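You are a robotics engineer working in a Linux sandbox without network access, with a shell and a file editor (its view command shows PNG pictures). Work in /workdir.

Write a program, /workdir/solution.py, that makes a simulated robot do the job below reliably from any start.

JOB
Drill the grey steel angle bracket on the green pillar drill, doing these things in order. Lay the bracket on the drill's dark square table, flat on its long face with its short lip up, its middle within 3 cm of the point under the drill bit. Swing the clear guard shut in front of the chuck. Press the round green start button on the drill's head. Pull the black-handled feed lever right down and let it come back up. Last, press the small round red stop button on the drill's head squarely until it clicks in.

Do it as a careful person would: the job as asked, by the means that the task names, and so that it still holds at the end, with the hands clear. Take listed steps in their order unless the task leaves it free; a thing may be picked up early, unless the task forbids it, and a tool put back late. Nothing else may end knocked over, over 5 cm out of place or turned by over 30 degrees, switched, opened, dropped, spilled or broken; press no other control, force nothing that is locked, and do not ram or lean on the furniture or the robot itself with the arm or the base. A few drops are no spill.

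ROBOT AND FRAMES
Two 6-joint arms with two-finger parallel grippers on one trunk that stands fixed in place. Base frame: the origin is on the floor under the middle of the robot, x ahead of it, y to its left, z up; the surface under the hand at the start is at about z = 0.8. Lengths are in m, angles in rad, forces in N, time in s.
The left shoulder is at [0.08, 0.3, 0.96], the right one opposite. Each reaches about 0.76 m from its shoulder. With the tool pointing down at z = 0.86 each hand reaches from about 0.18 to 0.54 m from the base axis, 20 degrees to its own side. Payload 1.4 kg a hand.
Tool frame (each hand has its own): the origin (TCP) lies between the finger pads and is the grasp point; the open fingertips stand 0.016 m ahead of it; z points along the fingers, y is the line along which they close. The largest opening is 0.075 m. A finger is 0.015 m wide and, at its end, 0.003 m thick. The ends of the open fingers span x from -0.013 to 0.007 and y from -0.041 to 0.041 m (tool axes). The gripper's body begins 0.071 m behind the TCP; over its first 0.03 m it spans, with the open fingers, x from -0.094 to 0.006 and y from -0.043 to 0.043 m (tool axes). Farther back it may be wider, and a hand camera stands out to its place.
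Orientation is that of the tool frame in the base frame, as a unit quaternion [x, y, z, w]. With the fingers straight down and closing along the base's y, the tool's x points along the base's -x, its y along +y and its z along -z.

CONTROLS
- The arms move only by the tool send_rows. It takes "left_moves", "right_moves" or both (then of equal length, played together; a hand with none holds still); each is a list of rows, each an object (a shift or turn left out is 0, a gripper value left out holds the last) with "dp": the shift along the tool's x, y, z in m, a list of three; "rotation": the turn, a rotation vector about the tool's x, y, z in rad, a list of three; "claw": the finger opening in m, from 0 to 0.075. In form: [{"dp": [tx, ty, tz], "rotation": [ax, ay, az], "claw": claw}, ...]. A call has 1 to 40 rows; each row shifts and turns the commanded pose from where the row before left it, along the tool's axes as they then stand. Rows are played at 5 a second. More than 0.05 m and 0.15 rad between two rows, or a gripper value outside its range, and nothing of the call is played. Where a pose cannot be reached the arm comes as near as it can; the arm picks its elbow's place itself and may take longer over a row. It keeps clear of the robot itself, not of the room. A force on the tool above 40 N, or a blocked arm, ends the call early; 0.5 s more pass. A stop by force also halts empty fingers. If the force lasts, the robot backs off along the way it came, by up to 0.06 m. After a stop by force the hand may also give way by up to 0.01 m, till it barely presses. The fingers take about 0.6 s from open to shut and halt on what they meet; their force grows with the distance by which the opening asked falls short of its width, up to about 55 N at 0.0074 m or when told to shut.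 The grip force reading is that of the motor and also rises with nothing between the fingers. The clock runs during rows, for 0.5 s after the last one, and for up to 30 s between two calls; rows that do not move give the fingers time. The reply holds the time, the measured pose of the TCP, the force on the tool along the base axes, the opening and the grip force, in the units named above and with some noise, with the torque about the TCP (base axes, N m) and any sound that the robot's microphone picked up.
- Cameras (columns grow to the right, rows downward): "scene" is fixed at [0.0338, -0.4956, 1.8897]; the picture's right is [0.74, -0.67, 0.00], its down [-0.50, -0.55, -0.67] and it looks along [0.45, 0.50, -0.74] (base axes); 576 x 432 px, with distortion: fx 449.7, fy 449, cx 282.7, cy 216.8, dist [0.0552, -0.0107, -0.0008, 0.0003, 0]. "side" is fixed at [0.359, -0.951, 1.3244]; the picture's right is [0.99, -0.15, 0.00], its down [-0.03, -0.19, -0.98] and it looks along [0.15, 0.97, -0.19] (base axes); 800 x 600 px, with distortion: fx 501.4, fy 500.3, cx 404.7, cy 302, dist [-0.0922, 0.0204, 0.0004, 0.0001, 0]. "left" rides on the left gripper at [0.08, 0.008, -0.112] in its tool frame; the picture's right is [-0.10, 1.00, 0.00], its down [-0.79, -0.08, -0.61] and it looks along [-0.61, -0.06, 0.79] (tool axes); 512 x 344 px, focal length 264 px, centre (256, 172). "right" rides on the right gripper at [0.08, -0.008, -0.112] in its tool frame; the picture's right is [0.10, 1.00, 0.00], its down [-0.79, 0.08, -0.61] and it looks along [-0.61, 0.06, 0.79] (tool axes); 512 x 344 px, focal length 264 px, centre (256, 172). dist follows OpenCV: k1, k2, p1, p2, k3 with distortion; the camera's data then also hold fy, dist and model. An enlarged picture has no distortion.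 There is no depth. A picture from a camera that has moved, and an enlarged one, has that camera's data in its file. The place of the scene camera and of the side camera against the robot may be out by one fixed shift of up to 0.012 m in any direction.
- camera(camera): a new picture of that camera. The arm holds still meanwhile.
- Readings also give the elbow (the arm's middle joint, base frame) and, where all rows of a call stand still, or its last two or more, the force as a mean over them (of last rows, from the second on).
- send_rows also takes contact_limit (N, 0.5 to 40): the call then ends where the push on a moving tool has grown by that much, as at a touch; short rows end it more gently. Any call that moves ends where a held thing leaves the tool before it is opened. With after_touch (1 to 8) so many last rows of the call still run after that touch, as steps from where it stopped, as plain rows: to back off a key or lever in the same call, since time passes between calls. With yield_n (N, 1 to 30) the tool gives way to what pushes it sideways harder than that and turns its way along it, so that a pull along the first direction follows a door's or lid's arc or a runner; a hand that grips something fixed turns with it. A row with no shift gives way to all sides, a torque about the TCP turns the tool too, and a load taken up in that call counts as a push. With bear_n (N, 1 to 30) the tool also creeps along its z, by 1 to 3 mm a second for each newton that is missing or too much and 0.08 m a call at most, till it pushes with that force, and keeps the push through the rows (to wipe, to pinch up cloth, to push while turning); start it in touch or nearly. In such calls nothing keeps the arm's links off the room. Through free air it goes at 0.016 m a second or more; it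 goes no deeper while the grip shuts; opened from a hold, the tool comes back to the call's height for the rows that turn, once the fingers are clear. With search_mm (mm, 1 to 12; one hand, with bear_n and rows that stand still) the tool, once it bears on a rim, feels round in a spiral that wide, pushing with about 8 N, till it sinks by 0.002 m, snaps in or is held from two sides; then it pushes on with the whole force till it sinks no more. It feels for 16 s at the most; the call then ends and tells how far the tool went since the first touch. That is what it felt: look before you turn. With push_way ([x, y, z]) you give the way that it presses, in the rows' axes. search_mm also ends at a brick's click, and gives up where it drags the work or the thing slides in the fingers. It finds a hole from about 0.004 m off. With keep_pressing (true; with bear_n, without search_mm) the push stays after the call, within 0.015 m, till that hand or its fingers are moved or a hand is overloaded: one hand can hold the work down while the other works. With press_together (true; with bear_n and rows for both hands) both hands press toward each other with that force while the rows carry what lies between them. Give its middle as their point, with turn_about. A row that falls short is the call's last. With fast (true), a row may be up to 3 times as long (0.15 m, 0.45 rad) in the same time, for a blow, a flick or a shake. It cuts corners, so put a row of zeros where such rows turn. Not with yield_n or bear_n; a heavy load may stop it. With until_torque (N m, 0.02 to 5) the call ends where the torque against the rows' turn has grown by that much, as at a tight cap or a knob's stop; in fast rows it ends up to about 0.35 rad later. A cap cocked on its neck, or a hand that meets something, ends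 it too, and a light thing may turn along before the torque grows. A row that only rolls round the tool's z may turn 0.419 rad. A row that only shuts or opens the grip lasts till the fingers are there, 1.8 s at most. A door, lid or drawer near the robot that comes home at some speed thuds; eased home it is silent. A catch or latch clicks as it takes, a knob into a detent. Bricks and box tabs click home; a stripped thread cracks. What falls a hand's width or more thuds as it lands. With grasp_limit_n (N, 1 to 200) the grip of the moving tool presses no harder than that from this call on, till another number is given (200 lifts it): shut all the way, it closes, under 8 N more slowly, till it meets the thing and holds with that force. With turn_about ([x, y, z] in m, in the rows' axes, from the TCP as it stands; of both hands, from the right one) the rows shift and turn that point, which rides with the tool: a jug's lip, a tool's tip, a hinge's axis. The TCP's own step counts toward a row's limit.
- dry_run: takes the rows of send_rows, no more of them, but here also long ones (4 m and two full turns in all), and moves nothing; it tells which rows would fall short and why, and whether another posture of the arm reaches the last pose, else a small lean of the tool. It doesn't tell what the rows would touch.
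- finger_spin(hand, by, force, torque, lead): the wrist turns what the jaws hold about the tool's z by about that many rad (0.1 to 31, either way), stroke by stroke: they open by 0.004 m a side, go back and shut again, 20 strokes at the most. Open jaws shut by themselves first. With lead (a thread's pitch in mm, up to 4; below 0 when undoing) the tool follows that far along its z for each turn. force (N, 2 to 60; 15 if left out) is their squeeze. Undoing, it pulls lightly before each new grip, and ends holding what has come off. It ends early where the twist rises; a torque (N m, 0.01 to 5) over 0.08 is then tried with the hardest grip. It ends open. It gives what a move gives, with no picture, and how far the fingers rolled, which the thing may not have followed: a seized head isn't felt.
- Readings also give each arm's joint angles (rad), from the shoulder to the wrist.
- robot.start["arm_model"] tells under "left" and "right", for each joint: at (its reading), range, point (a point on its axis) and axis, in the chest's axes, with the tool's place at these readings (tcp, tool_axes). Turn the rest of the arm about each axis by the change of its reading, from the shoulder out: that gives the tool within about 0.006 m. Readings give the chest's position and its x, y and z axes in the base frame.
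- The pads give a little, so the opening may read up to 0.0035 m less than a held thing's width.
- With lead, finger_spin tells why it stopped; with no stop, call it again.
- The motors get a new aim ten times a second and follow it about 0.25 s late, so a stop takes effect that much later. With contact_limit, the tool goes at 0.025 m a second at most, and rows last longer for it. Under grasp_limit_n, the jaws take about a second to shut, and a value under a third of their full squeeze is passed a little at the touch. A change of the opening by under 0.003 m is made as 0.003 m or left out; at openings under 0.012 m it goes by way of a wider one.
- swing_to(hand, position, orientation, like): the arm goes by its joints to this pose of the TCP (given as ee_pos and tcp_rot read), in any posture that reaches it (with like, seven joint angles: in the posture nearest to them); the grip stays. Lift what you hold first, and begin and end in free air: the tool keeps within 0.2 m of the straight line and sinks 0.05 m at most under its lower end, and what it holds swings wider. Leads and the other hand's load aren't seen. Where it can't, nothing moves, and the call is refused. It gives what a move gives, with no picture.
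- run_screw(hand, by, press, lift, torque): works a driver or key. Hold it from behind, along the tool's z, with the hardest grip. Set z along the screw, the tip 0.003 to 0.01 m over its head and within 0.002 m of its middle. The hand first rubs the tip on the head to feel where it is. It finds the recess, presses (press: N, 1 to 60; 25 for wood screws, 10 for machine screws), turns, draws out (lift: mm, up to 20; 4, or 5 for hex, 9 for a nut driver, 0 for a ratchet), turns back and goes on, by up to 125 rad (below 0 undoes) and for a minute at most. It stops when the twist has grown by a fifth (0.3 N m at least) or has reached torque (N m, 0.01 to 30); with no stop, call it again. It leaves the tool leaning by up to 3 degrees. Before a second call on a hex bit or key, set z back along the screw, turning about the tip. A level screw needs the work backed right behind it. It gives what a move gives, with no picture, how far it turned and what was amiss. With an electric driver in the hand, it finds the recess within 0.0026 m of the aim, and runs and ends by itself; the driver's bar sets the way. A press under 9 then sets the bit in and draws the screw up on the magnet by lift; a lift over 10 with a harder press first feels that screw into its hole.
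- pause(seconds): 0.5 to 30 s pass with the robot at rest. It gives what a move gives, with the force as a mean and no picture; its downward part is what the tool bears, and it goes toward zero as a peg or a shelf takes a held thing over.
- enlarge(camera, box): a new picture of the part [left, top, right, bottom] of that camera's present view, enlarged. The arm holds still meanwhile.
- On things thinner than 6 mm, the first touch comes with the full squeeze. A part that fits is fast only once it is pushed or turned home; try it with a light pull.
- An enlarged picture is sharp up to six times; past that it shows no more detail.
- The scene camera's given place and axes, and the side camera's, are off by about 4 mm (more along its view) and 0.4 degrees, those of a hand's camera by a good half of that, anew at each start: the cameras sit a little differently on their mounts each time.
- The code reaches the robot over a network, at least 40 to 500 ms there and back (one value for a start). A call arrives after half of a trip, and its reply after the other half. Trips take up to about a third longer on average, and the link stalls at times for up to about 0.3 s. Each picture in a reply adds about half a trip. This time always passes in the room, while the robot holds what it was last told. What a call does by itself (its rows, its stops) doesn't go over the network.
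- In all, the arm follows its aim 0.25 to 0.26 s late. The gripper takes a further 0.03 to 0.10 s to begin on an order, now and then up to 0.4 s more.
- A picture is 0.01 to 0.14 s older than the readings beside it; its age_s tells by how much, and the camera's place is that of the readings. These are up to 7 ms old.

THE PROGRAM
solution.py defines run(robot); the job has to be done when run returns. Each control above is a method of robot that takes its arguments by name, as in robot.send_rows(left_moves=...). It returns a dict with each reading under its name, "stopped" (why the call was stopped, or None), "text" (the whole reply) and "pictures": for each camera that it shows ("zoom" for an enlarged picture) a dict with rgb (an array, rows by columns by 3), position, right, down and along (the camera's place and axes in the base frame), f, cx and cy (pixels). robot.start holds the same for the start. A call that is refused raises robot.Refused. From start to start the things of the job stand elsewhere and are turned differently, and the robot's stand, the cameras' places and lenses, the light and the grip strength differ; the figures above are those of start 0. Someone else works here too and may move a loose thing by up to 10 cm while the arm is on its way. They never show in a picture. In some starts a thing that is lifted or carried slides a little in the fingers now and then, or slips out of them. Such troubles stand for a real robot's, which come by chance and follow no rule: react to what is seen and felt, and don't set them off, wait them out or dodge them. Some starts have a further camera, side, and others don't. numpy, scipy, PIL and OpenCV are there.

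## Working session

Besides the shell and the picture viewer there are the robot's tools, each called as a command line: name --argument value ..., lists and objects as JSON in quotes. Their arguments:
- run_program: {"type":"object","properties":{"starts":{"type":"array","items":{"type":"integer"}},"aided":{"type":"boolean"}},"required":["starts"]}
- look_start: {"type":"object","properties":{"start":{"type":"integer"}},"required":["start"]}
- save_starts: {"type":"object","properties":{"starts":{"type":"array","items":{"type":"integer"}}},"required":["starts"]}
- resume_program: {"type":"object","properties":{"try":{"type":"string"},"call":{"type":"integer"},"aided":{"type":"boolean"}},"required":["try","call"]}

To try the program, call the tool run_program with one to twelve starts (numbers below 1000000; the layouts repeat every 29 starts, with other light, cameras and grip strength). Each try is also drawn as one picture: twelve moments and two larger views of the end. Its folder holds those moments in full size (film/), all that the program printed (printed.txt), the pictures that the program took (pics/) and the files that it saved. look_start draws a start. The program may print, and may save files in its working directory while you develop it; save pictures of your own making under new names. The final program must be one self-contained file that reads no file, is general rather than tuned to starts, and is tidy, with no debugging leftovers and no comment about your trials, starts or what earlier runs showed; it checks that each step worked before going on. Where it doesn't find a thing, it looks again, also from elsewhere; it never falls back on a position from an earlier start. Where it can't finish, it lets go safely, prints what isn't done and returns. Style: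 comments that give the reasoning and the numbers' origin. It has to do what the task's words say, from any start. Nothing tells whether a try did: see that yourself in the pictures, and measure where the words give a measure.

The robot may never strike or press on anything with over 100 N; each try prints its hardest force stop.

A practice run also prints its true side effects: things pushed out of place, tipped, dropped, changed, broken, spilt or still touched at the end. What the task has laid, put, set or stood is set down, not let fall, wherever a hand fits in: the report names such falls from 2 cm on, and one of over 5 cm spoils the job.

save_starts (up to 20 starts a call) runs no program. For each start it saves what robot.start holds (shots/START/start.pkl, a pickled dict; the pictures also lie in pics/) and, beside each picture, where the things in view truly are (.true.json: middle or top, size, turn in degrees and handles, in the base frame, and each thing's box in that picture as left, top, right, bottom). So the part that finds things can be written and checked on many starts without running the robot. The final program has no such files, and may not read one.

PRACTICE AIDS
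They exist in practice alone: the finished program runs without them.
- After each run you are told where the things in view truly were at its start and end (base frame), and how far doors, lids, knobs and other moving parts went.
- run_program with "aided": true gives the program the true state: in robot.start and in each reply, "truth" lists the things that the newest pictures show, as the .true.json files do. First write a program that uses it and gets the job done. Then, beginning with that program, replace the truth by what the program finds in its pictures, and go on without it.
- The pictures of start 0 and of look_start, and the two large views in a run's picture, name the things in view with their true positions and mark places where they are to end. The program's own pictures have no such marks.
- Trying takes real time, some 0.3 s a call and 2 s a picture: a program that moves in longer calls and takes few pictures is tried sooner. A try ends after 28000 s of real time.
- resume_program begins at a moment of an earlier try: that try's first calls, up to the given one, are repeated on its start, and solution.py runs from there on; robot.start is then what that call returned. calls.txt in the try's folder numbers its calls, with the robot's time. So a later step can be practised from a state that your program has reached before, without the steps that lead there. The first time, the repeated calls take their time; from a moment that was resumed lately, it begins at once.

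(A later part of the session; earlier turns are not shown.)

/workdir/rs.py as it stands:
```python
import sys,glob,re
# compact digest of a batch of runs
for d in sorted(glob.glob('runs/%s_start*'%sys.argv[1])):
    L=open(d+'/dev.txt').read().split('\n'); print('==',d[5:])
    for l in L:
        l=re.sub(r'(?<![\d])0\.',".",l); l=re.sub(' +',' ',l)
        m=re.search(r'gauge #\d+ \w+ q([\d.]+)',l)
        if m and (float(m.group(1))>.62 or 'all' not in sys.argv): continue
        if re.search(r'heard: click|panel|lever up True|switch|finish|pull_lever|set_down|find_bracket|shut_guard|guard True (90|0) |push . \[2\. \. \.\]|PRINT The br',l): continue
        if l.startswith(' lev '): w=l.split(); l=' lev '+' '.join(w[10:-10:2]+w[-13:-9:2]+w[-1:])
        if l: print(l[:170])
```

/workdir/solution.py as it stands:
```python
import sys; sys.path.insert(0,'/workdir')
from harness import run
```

run_program --starts '[57,28]' --aided true

```text
start 57: the program ran to its end; ended at 893 s after 581 calls; force stops 0; side effects: none; picture: runs/031_start57/film.png
truly, at the start (base frame, m): engine bracket middle [0.712, 0.03, 0.815], turned 90.0 degrees; drill table top [0.6, 0.2, 0.92], turned -90.0 degrees; chuck guard middle [0.583, 0.317, 1.076], turned to 90.0 degrees (shut 0.0, open 100.0); pillar drill start button middle [0.526, 0.228, 1.25], slid to -0.0 (shut 0.0, open 0.004); drill feed lever middle [0.541, 0.111, 1.305], turned to -0.0 degrees (shut 0.0, open 100.0); pillar drill stop button middle [0.526, 0.172, 1.25], slid to -0.0 (shut 0.0, open 0.004); wire wheel start button middle [0.531, -0.41, 0.86], slid to -0.0 (shut 0.0, open 0.004); wire wheel stop button middle [0.531, -0.465, 0.86], slid to -0.0 (shut 0.0, open 0.004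); drill chuck middle [0.6, 0.2, 1.069], turned to 0.0 degrees (shut 0.0, open 360.0); drill quill middle [0.6, 0.2, 1.143], slid to -0.0 (shut 0.0, open 0.08); hand tools drawer middle [0.553, 0.0, 0.659], slid to 0.0 (shut 0.0, open 0.359)
truly, at the end (base frame, m): engine bracket middle [0.711, 0.033, 0.815], turned 86.0 degrees; drill table top [0.6, 0.2, 0.92], turned -90.0 degrees; chuck guard middle [0.583, 0.317, 1.076], turned to 90.0 degrees (shut 0.0, open 100.0); pillar drill start button middle [0.526, 0.228, 1.25], slid to -0.0 (shut 0.0, open 0.004); drill feed lever middle [0.541, 0.111, 1.305], turned to -0.0 degrees (shut 0.0, open 100.0); pillar drill stop button middle [0.526, 0.172, 1.25], slid to -0.0 (shut 0.0, open 0.004); wire wheel start button middle [0.531, -0.41, 0.86], slid to -0.0 (shut 0.0, open 0.004); drill chuck middle [0.6, 0.2, 1.069], turned to 0.0 degrees (shut 0.0, open 360.0); drill quill middle [0.6, 0.2, 1.143], slid to -0.0 (shut 0.0, open 0.08); wire brush wheel middle [0.62, -0.58, 0.96], turned to 0.0 degrees (shut 0.0, open 360.0)
truly, parts that move: chuck guard turns from 0 (shut) to 100 (open) degrees: 90 at the start, 90 to 90 on the way, 90 at the end; pillar drill start button slides from 0 (shut) to 4 (open) mm: -0 at the start, -0 to -0 on the way, -0 at the end; drill feed lever turns from 0 (shut) to 100 (open) degrees: -0 at the start, -0 to -0 on the way, -0 at the end; pillar drill stop button slides from 0 (shut) to 4 (open) mm: -0 at the start, -0 to -0 on the way, -0 at the end; wire wheel start button slides from 0 (shut) to 4 (open) mm: -0 at the start, -0 to -0 on the way, -0 at the end; wire wheel stop button slides from 0 (shut) to 4 (open) mm: -0 at the start, -0 to -0 on the way, -0 at the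 end; drill chuck turns from 0 (shut) to 360 (open) degrees: 0 at the start, 0 to 0 on the way, 0 at the end; drill quill slides from 0 (shut) to 80 (open) mm: -0 at the start, -0 to -0 on the way, -0 at the end
Giving up: the bracket could not be brought under the bit
Not done: lay the bracket under the bit; shut the guard; make sure that the bracket is still under the bit; start the drill; pull the feed lever; stop the drill; take the hands away
calls 582 t 893.0 cpu 66

start 28: the program ran to its end; ended at 1053 s after 576 calls; force stops 1, the hardest at 40 N; side effects: none; picture: runs/031_start28/film.png
truly, at the start (base frame, m): engine bracket middle [0.712, 0.03, 0.815], turned 90.0 degrees; drill table top [0.6, 0.2, 0.92], turned -90.0 degrees; chuck guard middle [0.583, 0.317, 1.076], turned to 90.0 degrees (shut 0.0, open 100.0); pillar drill start button middle [0.526, 0.228, 1.25], slid to -0.0 (shut 0.0, open 0.004); drill feed lever middle [0.541, 0.111, 1.305], turned to -0.0 degrees (shut 0.0, open 100.0); pillar drill stop button middle [0.526, 0.172, 1.25], slid to -0.0 (shut 0.0, open 0.004); wire wheel start button middle [0.531, -0.41, 0.86], slid to -0.0 (shut 0.0, open 0.004); wire wheel stop button middle [0.531, -0.465, 0.86], slid to -0.0 (shut 0.0, open 0.004); drill chuck middle [0.6, 0.2, 1.069], turned to 0.0 degrees (shut 0.0, open 360.0); wire brush wheel middle [0.62, -0.58, 0.96], turned to 0.0 degrees (shut 0.0, open 360.0); drill quill middle [0.6, 0.2, 1.143], slid to -0.0 (shut 0.0, open 0.08); hand tools drawer middle [0.553, 0.0, 0.659], slid to 0.0 (shut 0.0, open 0.359)
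truly, at the end (base frame, m): engine bracket middle [0.711, 0.033, 0.815], turned 86.0 degrees; drill table top [0.6, 0.2, 0.92], turned -90.0 degrees; chuck guard middle [0.583, 0.317, 1.076], turned to 90.0 degrees (shut 0.0, open 100.0); pillar drill start button middle [0.526, 0.228, 1.25], slid to -0.0 (shut 0.0, open 0.004); drill feed lever middle [0.541, 0.111, 1.305], turned to -0.0 degrees (shut 0.0, open 100.0); pillar drill stop button middle [0.526, 0.172, 1.25], slid to -0.0 (shut 0.0, open 0.004); wire wheel start button middle [0.531, -0.41, 0.86], slid to -0.0 (shut 0.0, open 0.004); wire wheel stop button middle [0.531, -0.465, 0.86], slid to -0.0 (shut 0.0, open 0.004); drill chuck middle [0.6, 0.2, 1.069], turned to 0.0 degrees (shut 0.0, open 360.0); drill quill middle [0.6, 0.2, 1.143], slid to -0.0 (shut 0.0, open 0.08); wire brush wheel middle [0.62, -0.58, 0.96], turned to 0.0 degrees (shut 0.0, open 360.0)
truly, parts that move: chuck guard turns from 0 (shut) to 100 (open) degrees: 90 at the start, 90 to 90 on the way, 90 at the end; pillar drill start button slides from 0 (shut) to 4 (open) mm: -0 at the start, -0 to -0 on the way, -0 at the end; drill feed lever turns from 0 (shut) to 100 (open) degrees: -0 at the start, -0 to -0 on the way, -0 at the end; pillar drill stop button slides from 0 (shut) to 4 (open) mm: -0 at the start, -0 to -0 on the way, -0 at the end; wire wheel start button slides from 0 (shut) to 4 (open) mm: -0 at the start, -0 to -0 on the way, -0 at the end; wire wheel stop button slides from 0 (shut) to 4 (open) mm: -0 at the start, -0 to -0 on the way, -0 at the end; drill chuck turns from 0 (shut) to 360 (open) degrees: 0 at the start, 0 to 0 on the way, 0 at the end; wire brush wheel turns from 0 (shut) to 360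 (open) degrees: 0 at the start, 0 to 0 on the way, 0 at the end
Trying again: the right hand was stopped: stopped in row 3 (right hand): the force on the tool passed its limit at 40 N (the readings are from after the stop); the commanded pose is now the measured one
Giving up: the bracket could not be brought under the bit
Not done: lay the bracket under the bit; shut the guard; make sure that the bracket is still under the bit; start the drill; pull the feed lever; stop the drill; take the hands away
calls 577 t 1053.0 cpu 87
```

```bash
cd /workdir && python3 rs.py 031 | grep -v "spot True" | cut -c1-130 | head -70
```

```text
== 031_start28
#11 t36 push right at [-.012 -.054] 3cm to (.096 -.175 -.120 y-19) p44 r90
 place [1.0] (.114 -.169 -.119 y-0) true (.112 -.170 -.120 y0 t0)
 creep r #21 [-10.4 -2.9 -3.9] [ .3 -. .1] trim [ . -.1 -.1 -.1 . -.2]
 creep r #26 [-7.6 -2.9 -.5] [.2 .1 . ] trim [ . 2. -3.4 1.6 -.2 -.2]
 lag -12,-4,-2 -9,-18,-2 -2,-2,-2 14,5,21 10,1,5 1,0,-3
#39 t84 push right at [-.012 -.054] 5cm to (.084 -.176 -.120 y-32) p50 r90
 place [1.0] (.112 -.170 -.119 y-0) true (.112 -.170 -.120 y0 t0)
 lag -5,-4,-3 -1,-15,-2 6,-12,-2 5,-4,-2 4,2,-3 1,6,-3 1,6,-3 1,6,-3
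#63 t127 push right at [-.012 -.054] 3cm to (.095 -.174 -.120 y-21) p50 r90
 place [1.0] (.111 -.169 -.119 y-2) true (.112 -.169 -.120 y-2 t0)
 creep r #70 [.4 .2 3.1] [-.2 .1 -.1] trim [ .1 1.1 -1.3 .7 -.2 .2]
 lag -5,-3,-3 -2,-15,-2 5,-12,-3 6,-5,-2 2,3,-3 1,4,-3
#86 t168 push right at [-.012 -.054] 4cm to (.089 -.173 -.120 y-29) p50 r90
 place [1.0] (.110 -.168 -.119 y-3) true (.111 -.168 -.120 y-3 t0)
 creep r #93 [ 1.4 -.4 3.1] [-.1 . . ] trim [ .1 1.3 -1.9 1.5 -.2 .1]
 lag -5,-4,-2 -2,-15,-2 5,-12,-2 7,-5,-3 2,2,-3 0,6,-3 0,6,-3
#109 t210 push right at [-.012 -.054] 4cm to (.089 -.172 -.120 y-30) p50 r90
 place [1.0] (.110 -.167 -.119 y-4) true (.111 -.167 -.120 y-4 t0)
 lag -4,-3,-3 -3,-15,-2 4,-11,-2 6,-5,-3 2,2,-3 1,4,-3 1,5,-3
#132 t251 push right at [-.012 -.054] 4cm to (.089 -.172 -.120 y-30) p50 r90
 place [1.0] (.110 -.167 -.119 y-4) true (.111 -.167 -.120 y-4 t0)
 lag -5,-2,-3 -2,-15,-2 5,-12,-3 6,-5,-3 2,2,-3 1,4,-3 1,4,-3
#156 t295 push right at [-.012 -.054] 4cm to (.089 -.172 -.120 y-30) p50 r90
 place [1.0] (.111 -.167 -.119 y-4) true (.111 -.167 -.120 y-4 t0)
 lag -5,-3,-3 -1,-15,-2 5,-12,-2 6,-6,-3 1,3,-2 0,5,-2 0,5,-2
#179 t337 push right at [-.012 -.054] 4cm to (.088 -.172 -.120 y-30) p50 r90
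 place [1.0] (.110 -.167 -.119 y-4) true (.111 -.167 -.120 y-4 t0)
 lag -4,-3,-2 -1,-16,-2 6,-13,-2 6,-4,-2 2,2,-3 0,6,-3 0,6,-3
#202 t377 push right at [-.012 -.054] 4cm to (.089 -.172 -.120 y-30) p50 r90
 place [1.0] (.111 -.167 -.119 y-4) true (.111 -.167 -.120 y-4 t0)
 lag -5,-3,-2 -2,-16,-2 5,-13,-3 6,-6,-2 1,2,-2 -1,7,-2 -1,7,-2
#226 t420 push right at [-.012 -.054] 4cm to (.089 -.172 -.120 y-30) p50 r90
 place [1.0] (.110 -.167 -.119 y-4) true (.111 -.167 -.120 y-4 t0)
 creep r #238 [-1.2 -.3 -5.2] [.4 .1 .2] trim [ .3 .8 -2.7 1.8 -. -.1]
 lag -5,-4,-2 -1,-16,-2 6,-13,-2 4,-4,-2 2,2,-2 0,5,-3 0,5,-3
#252 t467 push right at [-.012 -.054] 4cm to (.089 -.172 -.120 y-30) p50 r90
 place [1.0] (.110 -.167 -.119 y-4) true (.111 -.167 -.120 y-4 t0)
 lag -5,-5,-3 -3,-17,-2 4,-11,-2 5,-4,-2 3,1,-2 1,4,-2 1,4,-2
#275 t509 push right at [-.012 -.054] 4cm to (.088 -.172 -.120 y-30) p50 r90
 place [1.0] (.110 -.167 -.119 y-5) true (.111 -.167 -.120 y-4 t0)
 lag -5,-4,-2 -2,-16,-2 5,-12,-2 5,-5,-2 1,2,-2 0,5,-2 0,5,-2
#299 t552 push right at [-.012 -.054] 4cm to (.089 -.172 -.120 y-30) p50 r90
 place [1.0] (.110 -.167 -.119 y-4) true (.111 -.167 -.120 y-4 t0)
 lag -4,-4,-2 -2,-17,-3 4,-12,-2 6,-5,-2 3,1,-2 2,4,-2 1,5,-3
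#322 t593 push right at [-.012 -.054] 4cm to (.089 -.172 -.120 y-30) p50 r90
 place [1.0] (.110 -.168 -.119 y-4) true (.111 -.167 -.120 y-4 t0)
 lag -5,-4,-2 0,-17,-2 6,-14,-3 5,-4,-2 1,2,-2 1,5,-2 0,6,-3
#345 t635 push right at [-.012 -.054] 4cm to (.089 -.172 -.120 y-30) p50 r90
 place [1.0] (.110 -.167 -.119 y-4) true (.111 -.167 -.120 y-4 t0)
 creep r #357 [-.3 .4 -4.7] [ .4 -. .2] trim [ .3 .2 -1.3 .8 .3 .2]
 lag -5,-5,-2 -2,-16,-2 4,-11,-2 5,-5,-2 4,1,-2 0,5,-2 -1,6,-2
#371 t681 push right at [-.012 -.054] 4cm to (.089 -.172 -.120 y-30) p50 r90
 place [1.0] (.110 -.167 -.119 y-4) true (.111 -.167 -.120 y-4 t0)
 lag -6,-5,-2 -2,-16,-2 5,-13,-2 4,-5,-2 0,4,-2 1,5,-2 1,5,-2
#394 t722 push right at [-.012 -.054] 4cm to (.089 -.172 -.120 y-30) p50 r90
 place [1.0] (.110 -.168 -.119 y-5) true (.111 -.167 -.120 y-4 t0)
 lag -6,-4,-2 -3,-17,-2 4,-13,-2 4,-6,-2 1,2,-2 -1,5,-2 -1,5,-2
#418 t765 push right at [-.012 -.054] 4cm to (.089 -.172 -.120 y-30) p50 r90
 place [1.0] (.110 -.167 -.119 y-5) true (.111 -.167 -.120 y-4 t0)
 lag -5,-5,-2 -2,-17,-2 4,-13,-2 4,-5,-3 -1,4,-2 -1,5,-2 -1,5,-2
#441 t806 push right at [-.012 -.054] 4cm to (.089 -.172 -.120 y-30) p50 r90
 place [1.0] (.110 -.167 -.119 y-5) true (.111 -.167 -.120 y-4 t0)
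 lag -5,-5,-2 -2,-17,-2 4,-13,-2 3,-5,-2 1,3,-2 0,5,-2 0,5,-2
#464 t847 push right at [-.012 -.054] 4cm to (.089 -.172 -.120 y-30) p50 r90
 place [1.0] (.110 -.168 -.119 y-4) true (.111 -.167 -.120 y-4 t0)
 lag -5,-4,-2 -4,-16,-2 4,-12,-2 6,-6,-1 2,1,-2 0,5,-2 0,5,-2
#487 t890 push right at [-.012 -.054] 4cm to (.090 -.172 -.120 y-30) p50 r90
 place [1.0] (.110 -.167 -.119 y-4) true (.111 -.167 -.120 y-4 t0)
 creep r #494 [ 1.9 -.8 3.3] [ . -.2 -.1] trim [ .1 2.1 -3.3 2.1 .4 .3]
```

```bash
cd /workdir && ls && wc -l parts/* && cat build.sh && cat parts/0_doc.txt parts/a_geom.py
```

```text
__pycache__
build.sh
bv.pkl
cal1.py
cal2.py
cl.py
cq.py
dev.py
ed.py
fing.py
fit0.py
harness.py
herr.py
hv.pkl
keep
kin.py
lagdata.pkl
lg.sh
lib.py
meas.py
mont.py
mvs.py
par.pkl
parts
pics
pm.py
rp.py
rs.py
runs
shots
show.py
solution.py
start0
stiff.py
summ.py
t.py
t1.py
t10.py
t2.py
t3.py
t4.py
t5.py
t6.py
t7.py
t8.py
t9.py
v
vp.py
vs.py
    7 parts/0_doc.txt
   78 parts/a_geom.py
  146 parts/b_shapes.py
  104 parts/c_view.py
   62 parts/d_kin.py
  174 parts/e_belief.py
  232 parts/f_arm.py
  773 parts/g_job.py
 1576 total
#!/bin/sh
cd /workdir
if [ "$1" = dev ]; then printf "import sys; sys.path.insert(0,'/workdir')\nfrom harness import run\n" > solution.py
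else cat parts/0_doc.txt parts/[a-g]_*.py > solution.py; python3 -c "import solution" && wc -l solution.py; fi
"""Drill the angle bracket on the pillar drill.

The program carries a model of the drill and of the bracket and fits their edges in its pictures.
That tells where the things stand, and also where the hands truly are. It then lays the bracket
under the bit, shuts the guard, starts the drill, pulls the feed lever and stops the drill,
and checks each step by sight, sound or feel before it goes on.
"""
import copy
import itertools

import cv2
import numpy as np
from scipy.spatial.transform import Rotation

HANDS = ("right", "left")
X, Y, Z = np.eye(3)


class Trouble(Exception):
    """A step could not be done."""


# ---------------------------------------------------------------- geometry

def turn(vector):
    return cv2.Rodrigues(np.array(vector, float))[0]


def about(axis, degrees):
    return turn(axis * np.radians(degrees))


def frame(place=(0, 0, 0), axes=np.eye(3)):
    pose = np.eye(4)
    pose[:3, :3], pose[:3, 3] = axes, place
    return pose


def nudge(twist):
    """The pose made of a rotation vector and a shift."""
    return frame(twist[3:], turn(twist[:3]))


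def twist_of(pose):
    return np.r_[Rotation.from_matrix(pose[:3, :3]).as_rotvec(), pose[:3, 3]]


def inverse(pose):
    return frame(-pose[:3, 3] @ pose[:3, :3], pose[:3, :3].T)


def apply(pose, points):
    return np.asarray(points, float) @ pose[:3, :3].T + pose[:3, 3]


def shifted(pose, by):
    return frame(by) @ pose


def backed(pose, by):
    """A tool pose drawn back along its fingers."""
    return pose @ frame(-by * Z)


def blend(a, b, share):
    """The pose that share of the straight way from a to b."""
    return a @ nudge(share * twist_of(inverse(a) @ b))


def flat(x, y, z, yaw):
    return frame((x, y, z), about(Z, yaw))


def yaw_of(pose):
    return np.degrees(np.arctan2(pose[1, 0], pose[0, 0]))


def aim(yaw, pitch, roll=0):
    """Tool axes; pitch 0 points the fingers down, pitch 90 ahead."""
    return about(Z, yaw) @ about(Y, 180 - pitch) @ about(Z, roll)


def length(vectors):
    return np.linalg.norm(vectors, axis=-1)
```

```bash
cd /workdir && ls parts && cat parts/b_*.py parts/c_*.py
```

```text
0_doc.txt
a_geom.py
b_shapes.py
c_view.py
d_kin.py
e_belief.py
f_arm.py
g_job.py

# ---------------------------------------------------------------- shapes

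class Shape:
    """Rounded boxes, rods and drawn lines, and the edges that they show to a camera."""

    def __init__(self, boxes=(), rods=(), lines=(), signs=(), solids=()):
        self.boxes = [(np.array(low), np.array(high), r) for low, high, r in boxes]
        self.rods = [(np.array(a), np.array(b), r) for a, b, r in rods]
        self.lines = [pair for line in lines for pair in zip(line, line[1:])]
        self.signs = [pair for sign in signs for pair in zip(sign, sign[1:] + sign[:1])]
        # Solids hide what lies behind them. They are shrunk, so as not to hide their own edges.
        shrunk = [(low + .3 * r + .001, high - .3 * r - .001) for low, high, r in self.boxes]
        shrunk += [(np.add(low, .0005), np.subtract(high, .0005)) for low, high in solids]
        self.solids = np.reshape(shrunk, (-1, 2, 3))

    def segments(self, eye):
        found = list(self.lines)
        # Signs are on faces that look along -x; at under 7 degrees they are only a streak.
        found += [(a, b) for a, b in self.signs if a[0] - eye[0] > .12 * length(eye - a)]
        for low, high, r in self.boxes:
            for k, si, sj in itertools.product(range(3), (-1, 1), (-1, 1)):
                i, j = (k + 1) % 3, (k + 2) % 3
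                a, b = low + r, high - r
                a[i] = b[i] = high[i] - r if si > 0 else low[i] + r
                a[j] = b[j] = high[j] - r if sj > 0 else low[j] + r
                faces_seen = int(si * (eye[i] - a[i]) > r) + int(sj * (eye[j] - a[j]) > r)
                # A rounded edge shows only where it is the outline.
                if faces_seen == 1 or (faces_seen == 2 and r == 0):
                    out = np.zeros(3)
                    out[i], out[j] = a[j] - eye[j], eye[i] - a[i]
                    out *= r * np.sign(out[i] * si + out[j] * sj) / length(out)
                    found.append((a + out, b + out))
        for a, b, r in self.rods:
            out = np.cross(b - a, eye - a)
            out *= r / length(out)
            found += [(a + out, b + out), (a - out, b - out)]
        return np.array(found)

    def hides(self, points, eye):
        rays = eye - points + 1e-9
        steps = (self.solids[:, :, None] - points) / rays
        enter, leave = steps.min(1).max(2), steps.max(1).min(2)
        return ((enter < leave) & (leave > 0) & (enter < 1)).any(0)

    def on_outline(self, points, directions, eye):
        """Whether the sight passes the shape by, 2 mm to one side of each edge point."""
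        aside = np.cross(directions, points - eye)
        aside *= .002 / length(aside)[:, None]
        return ~(self.hides(2 * (points + aside) - eye, eye) & self.hides(2 * (points - aside) - eye, eye))

    def edges(self, eye, spacing):
        """Points on the visible edges, about that angle apart, and the edges' directions."""
        ends = self.segments(eye)
        along = ends[:, 1] - ends[:, 0]
        sight = ends.mean(1) - eye
        counts = np.clip(length(np.cross(along, sight)) / length(sight) ** 2 / spacing, 1, 25).astype(int)
        which = np.repeat(np.arange(len(ends)), counts)
        share = (np.arange(len(which)) - (np.cumsum(counts) - counts)[which] + .5) / counts[which]
        points = ends[which, 0] + share[:, None] * along[which]
        seen = ~self.hides(points, eye)
        return points[seen], along[which][seen]


def plate(x, y0, y1, z0, z1):
    return [(x, y0, z0), (x, y1, z0), (x, y1, z1), (x, y0, z1)]


def disc(x, y, z, r):
    return [(x, y + r * np.cos(t), z + r * np.sin(t)) for t in np.arange(12) * np.pi / 6]


# The drill's frame has its origin on the table under the bit, x toward the column and z up.
# Its dimensions are those of this type of drill, measured by fitting its edges in pictures.
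BENCH_Z = -.12
BENCH_FRONT = -.25
TABLE = ((-.100, -.100, -.0175), (.128, .100, 0), 0)
FENCE = ((.030, -.0585, 0), (.0444, .0585, .0105), 0)
FOOT = ((-.141, -.121, BENCH_Z), (.240, .121, -.077), .0126)
HEAD = ((-.065, -.060, .241), (.209, .060, .400), .0136)
COVER = ((-.079, -.075, .381), (.330, .075, .4405), .020)
BUTTONS = [np.array([-.079, y, .330]) for y in (.028, -.028)]
LAMP = np.array([-.072, 0, .270])
LEVER_HUB = np.array([.020, -.072, .300])
LEVER_REST = 47.2       # degrees above level
LEVER_STOP = 100        # degrees from rest to its own stop
LEVER_ON_WORK = 80      # the bit hangs 64 mm over the flange and comes down 0.8 mm a degree
GUARD_PIVOT = np.array([.025, .056, 0])


def on_lever(radius, pulled=0):
    """A point of the lever's axis; the lever leans outward by 0.15 of its length."""
    angle = np.radians(LEVER_REST - pulled)
    return LEVER_HUB + radius * np.array([-np.cos(angle), -.15, np.sin(angle)])


def on_guard(out, along, z, opened):
    """A point that swings with the guard. The front pane is 0.07 out and reaches 0.106 along."""
    return GUARD_PIVOT + about(Z, -opened) @ (-out, -along, z)


DRILL = Shape(
    boxes=[TABLE, FENCE, FOOT, HEAD, COVER],
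    rods=[((.170, 0, .03), (.170, 0, .24), .028),         # column
          ((0, 0, .19), (0, 0, .24), .020),               # quill
          ((0, 0, .15), (0, 0, .178), .0195),             # chuck
          (on_lever(.11), on_lever(.185), .0135),         # lever's handle
          (on_lever(.03), on_lever(.10), .006)],          # lever's rod
    signs=[plate(-.0817, -.05, .05, .3954, .4261),        # warning label
           plate(-.0656, .0046, .0514, .3002, .3125),     # words under the buttons
           plate(-.0656, -.0514, -.0046, .3002, .3125)] + [disc(*b, .0103) for b in BUTTONS],
    solids=[((.150, -.020, 0), (.190, .020, .24)), ((-.014, -.014, .125), (.014, .014, .24))])

# The bracket's frame has its origin under its middle; the lip is at its +y end.
# It is 0.09 x 0.05 x 0.03 and bent from 8 mm steel, which makes about 0.35 kg.
BRACKET = Shape(boxes=[((-.025, -.045, 0), (.025, .045, .008), 0),
                       ((-.025, .037, .003), (.025, .045, .03), .0025)])
BRACKET_CORNERS = np.array([(x, y, z) for x in (-.025, .025) for y, z in (
    (-.045, 0), (0, 0), (.045, 0), (.045, .03), (.037, .03), (.037, .008), (-.045, .008))])
BRACKET_WEIGHT = 3.4
BRACKET_BALANCE = np.array([0, .008, .007])
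LIP_Y = .041
# Where a fingertip may push it: a spot at the foot of a face, and the direction into that face.
PUSH_SPOTS = [(np.array([side * .025, y, 0]), -side * X) for side in (1, -1) for y in (-.036, -.02, -.005, .008, .021)]
PUSH_SPOTS += [(np.array([0, -.045, 0]), Y)]
# A push that passes the balance point at this distance turns the bracket as much as it shifts it.
FRICTION_RADIUS = .038
FLANGE_SPOTS = [(x, y, .008) for x in (-.016, -.009, .009, .016) for y in (-.035, -.015, .005, .02)]
GROUND_SPOTS = [(x, y, 0) for x in (-.04, .04) for y in (-.03, 0, .03)] + [(0, -.06, 0), (0, .06, 0)]

# A finger's outline as (tool x, distance from its inner face, tool z), measured in the hand's camera.
FINGER = [(.0092, .0204, -.051), (.0068, .0076, -.0136), (.0068, .0017, .0172),
          (.0026, 0, .0154), (-.0081, 0, .0126), (-.040, 0, -.035)]


def fingers(opening):
    return Shape(lines=[[(x, side * (opening / 2 + out), z) for x, out, z in FINGER] for side in (-1, 1)])


def gripper_bodies(opening):
    """Corners of convex bodies that cover the gripper in its own camera's picture."""
    tip = FINGER[1:5] + [(-.026, 0, -.0136)]
    root = [FINGER[1], tip[-1], (.009, .024, -.051), (.009, .026, -.072), (-.06, 0, -.06)]
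    bodies = [[(x, side * (opening / 2 + out), z) for x, out, z in part] for side in (-1, 1) for part in (tip, root)]
    return bodies + [list(itertools.product((-.05, .009), (-opening / 2 - .03, opening / 2 + .03), (-.09, -.058)))]


# ---------------------------------------------------------------- pictures

def camera_pose(picture):
    axes = np.column_stack([picture[key] for key in ("right", "down", "along")])
    return frame(picture["position"], Rotation.from_matrix(axes).as_matrix())


def contrast(step):
    """Size of a step in log colour. A change of hue counts threefold, as shadows make none."""
    return np.sqrt(step.mean(-1) ** 2 + 9 * step.var(-1))


def is_grey(colours):
    """Bench and drill are green by 0.4 and more in log colour; a camera's cast stays under 0.25."""
    red, green, blue = colours.T
    return (np.abs(green - red) < .25) & (np.abs(blue - red) < .4)


class View:
    """One picture. Its methods take points in the camera's own axes."""

    def __init__(self, camera, picture):
        self.camera, self.pose = camera, camera_pose(picture)
        self.focal = picture["f"]
        self.centre = np.array([picture["cx"], picture["cy"]]) - .5
        self.rgb = np.asarray(picture["rgb"])
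        if picture.get("dist") is not None:
            wanted = np.array([[self.focal, 0, picture["cx"]], [0, self.focal, picture["cy"]], [0, 0, 1]])
            lens = wanted.copy()
            lens[1, 1] = picture["fy"]
            self.rgb = cv2.undistort(self.rgb, lens, np.array(picture["dist"]), None, wanted)
        # In logarithms brightness and colour cast drop out of every difference;
        # the 15 keeps the grain of dark parts from growing.
        self.log = cv2.GaussianBlur(np.log(self.rgb.astype(np.float32) + 15), (0, 0), .8)
        self.free = np.zeros(self.rgb.shape[:2], np.uint8)
        self.free[6:-6, 6:-6] = 1
        self.maps = {}

    def pixels(self, points):
        return self.focal * points[..., :2] / np.maximum(points[..., 2:], .01) + self.centre

    def cells(self, points):
        """Row and column of each point; those outside fall on the border, which is not free."""
        spots = np.clip(np.round(self.pixels(points)), 0, np.subtract(self.free.shape[::-1], 1)).astype(int)
        return spots[..., 1], spots[..., 0]

    def shows(self, points):
        return self.free[self.cells(points)] > 0

    def colours(self, points):
        return self.log[self.cells(points)]

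    def block(self, points):
        """Leave out the part of the picture that a convex body with these corners covers."""
        hull = cv2.convexHull(np.round(self.pixels(points)).astype(np.int32))
        cv2.fillConvexPoly(self.free, hull, 0)
        cv2.polylines(self.free, [hull], True, 0, 7)

    def normals(self, points, directions):
        along = self.pixels(points + 1e-3 * directions) - self.pixels(points)
        return along[:, ::-1] * (1, -1) / (length(along)[:, None] + 1e-12)

    def edge_maps(self, reach):
        """For eight directions, how clear an edge (0 to 1) lies within reach pixels of each place."""
        if not self.maps:
            across, down = cv2.Sobel(self.log, -1, 1, 0) / 8, cv2.Sobel(self.log, -1, 0, 1) / 8
            maps = np.array([contrast(across * np.cos(a) + down * np.sin(a)) for a in np.arange(8) * np.pi / 8])
            top = maps.max(0) + 1e-6
            self.maps[0] = (np.minimum(top / .1, 1) * (maps / top) ** 4 * self.free).astype(np.float32)
        if reach not in self.maps:
            self.maps[reach] = np.array([cv2.dilate(m, np.ones((2 * reach + 1,) * 2)) for m in self.maps[0]])
        return self.maps[reach]

    def scores(self, points, directions, tries, reach):
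        """Mean edge clearness under each of several slightly different placings of the points."""
        normals = self.normals(points, directions)
        bins = np.round(np.arctan2(normals[:, 1], normals[:, 0]) * 8 / np.pi).astype(int) % 8
        return self.edge_maps(reach)[(bins, *self.cells(tries))].mean(1)

    def match(self, points, directions, reach):
        """Look across each edge point, up to reach pixels; give the edge found and its weight."""
        spots, normals = self.pixels(points), self.normals(points, directions)
        offsets = np.arange(-reach - 1, reach + 1.01, .5)
        line = spots[:, None] + offsets[:, None] * normals[:, None]
        profile = 0
        for aside in (-1, 0, 1):
            grid = (line + aside * (normals[:, ::-1] * (1, -1))[:, None]).astype(np.float32)
            profile = profile + cv2.remap(self.log, grid, None, cv2.INTER_LINEAR, None, cv2.BORDER_REPLICATE) / 3
        steps = contrast(profile[:, 2:] - profile[:, :-2])
        before, here, after, offsets = steps[:, :-2], steps[:, 1:-1], steps[:, 2:], offsets[2:-2]
        # Of several clear edges (0.15 and over) the nearest is the likeliest; 0.015 is mere grain.
        merit = np.minimum(here, .15) * np.exp(-.5 * (offsets / (.6 * reach)) ** 2) * (here >= before) * (here >= after)
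        best = np.arange(len(points)), merit.argmax(1)
        bend = np.minimum(before[best] - 2 * here[best] + after[best], -1e-9)
        found = offsets[best[1]] + np.clip(.25 * (before[best] - after[best]) / bend, -.5, .5)
        return spots + found[:, None] * normals, normals, np.minimum(here[best] / .1, 1) * (merit[best] > .015)

    def misses(self, points, targets, normals):
        """Pixels from each point to its edge, and how they change with a twist of the points."""
        slope = np.column_stack([normals, -(normals * points[:, :2]).sum(1) / points[:, 2]])
        slope *= self.focal / points[:, 2:]
        return ((targets - self.pixels(points)) * normals).sum(1), np.hstack([np.cross(points, slope), slope])
```

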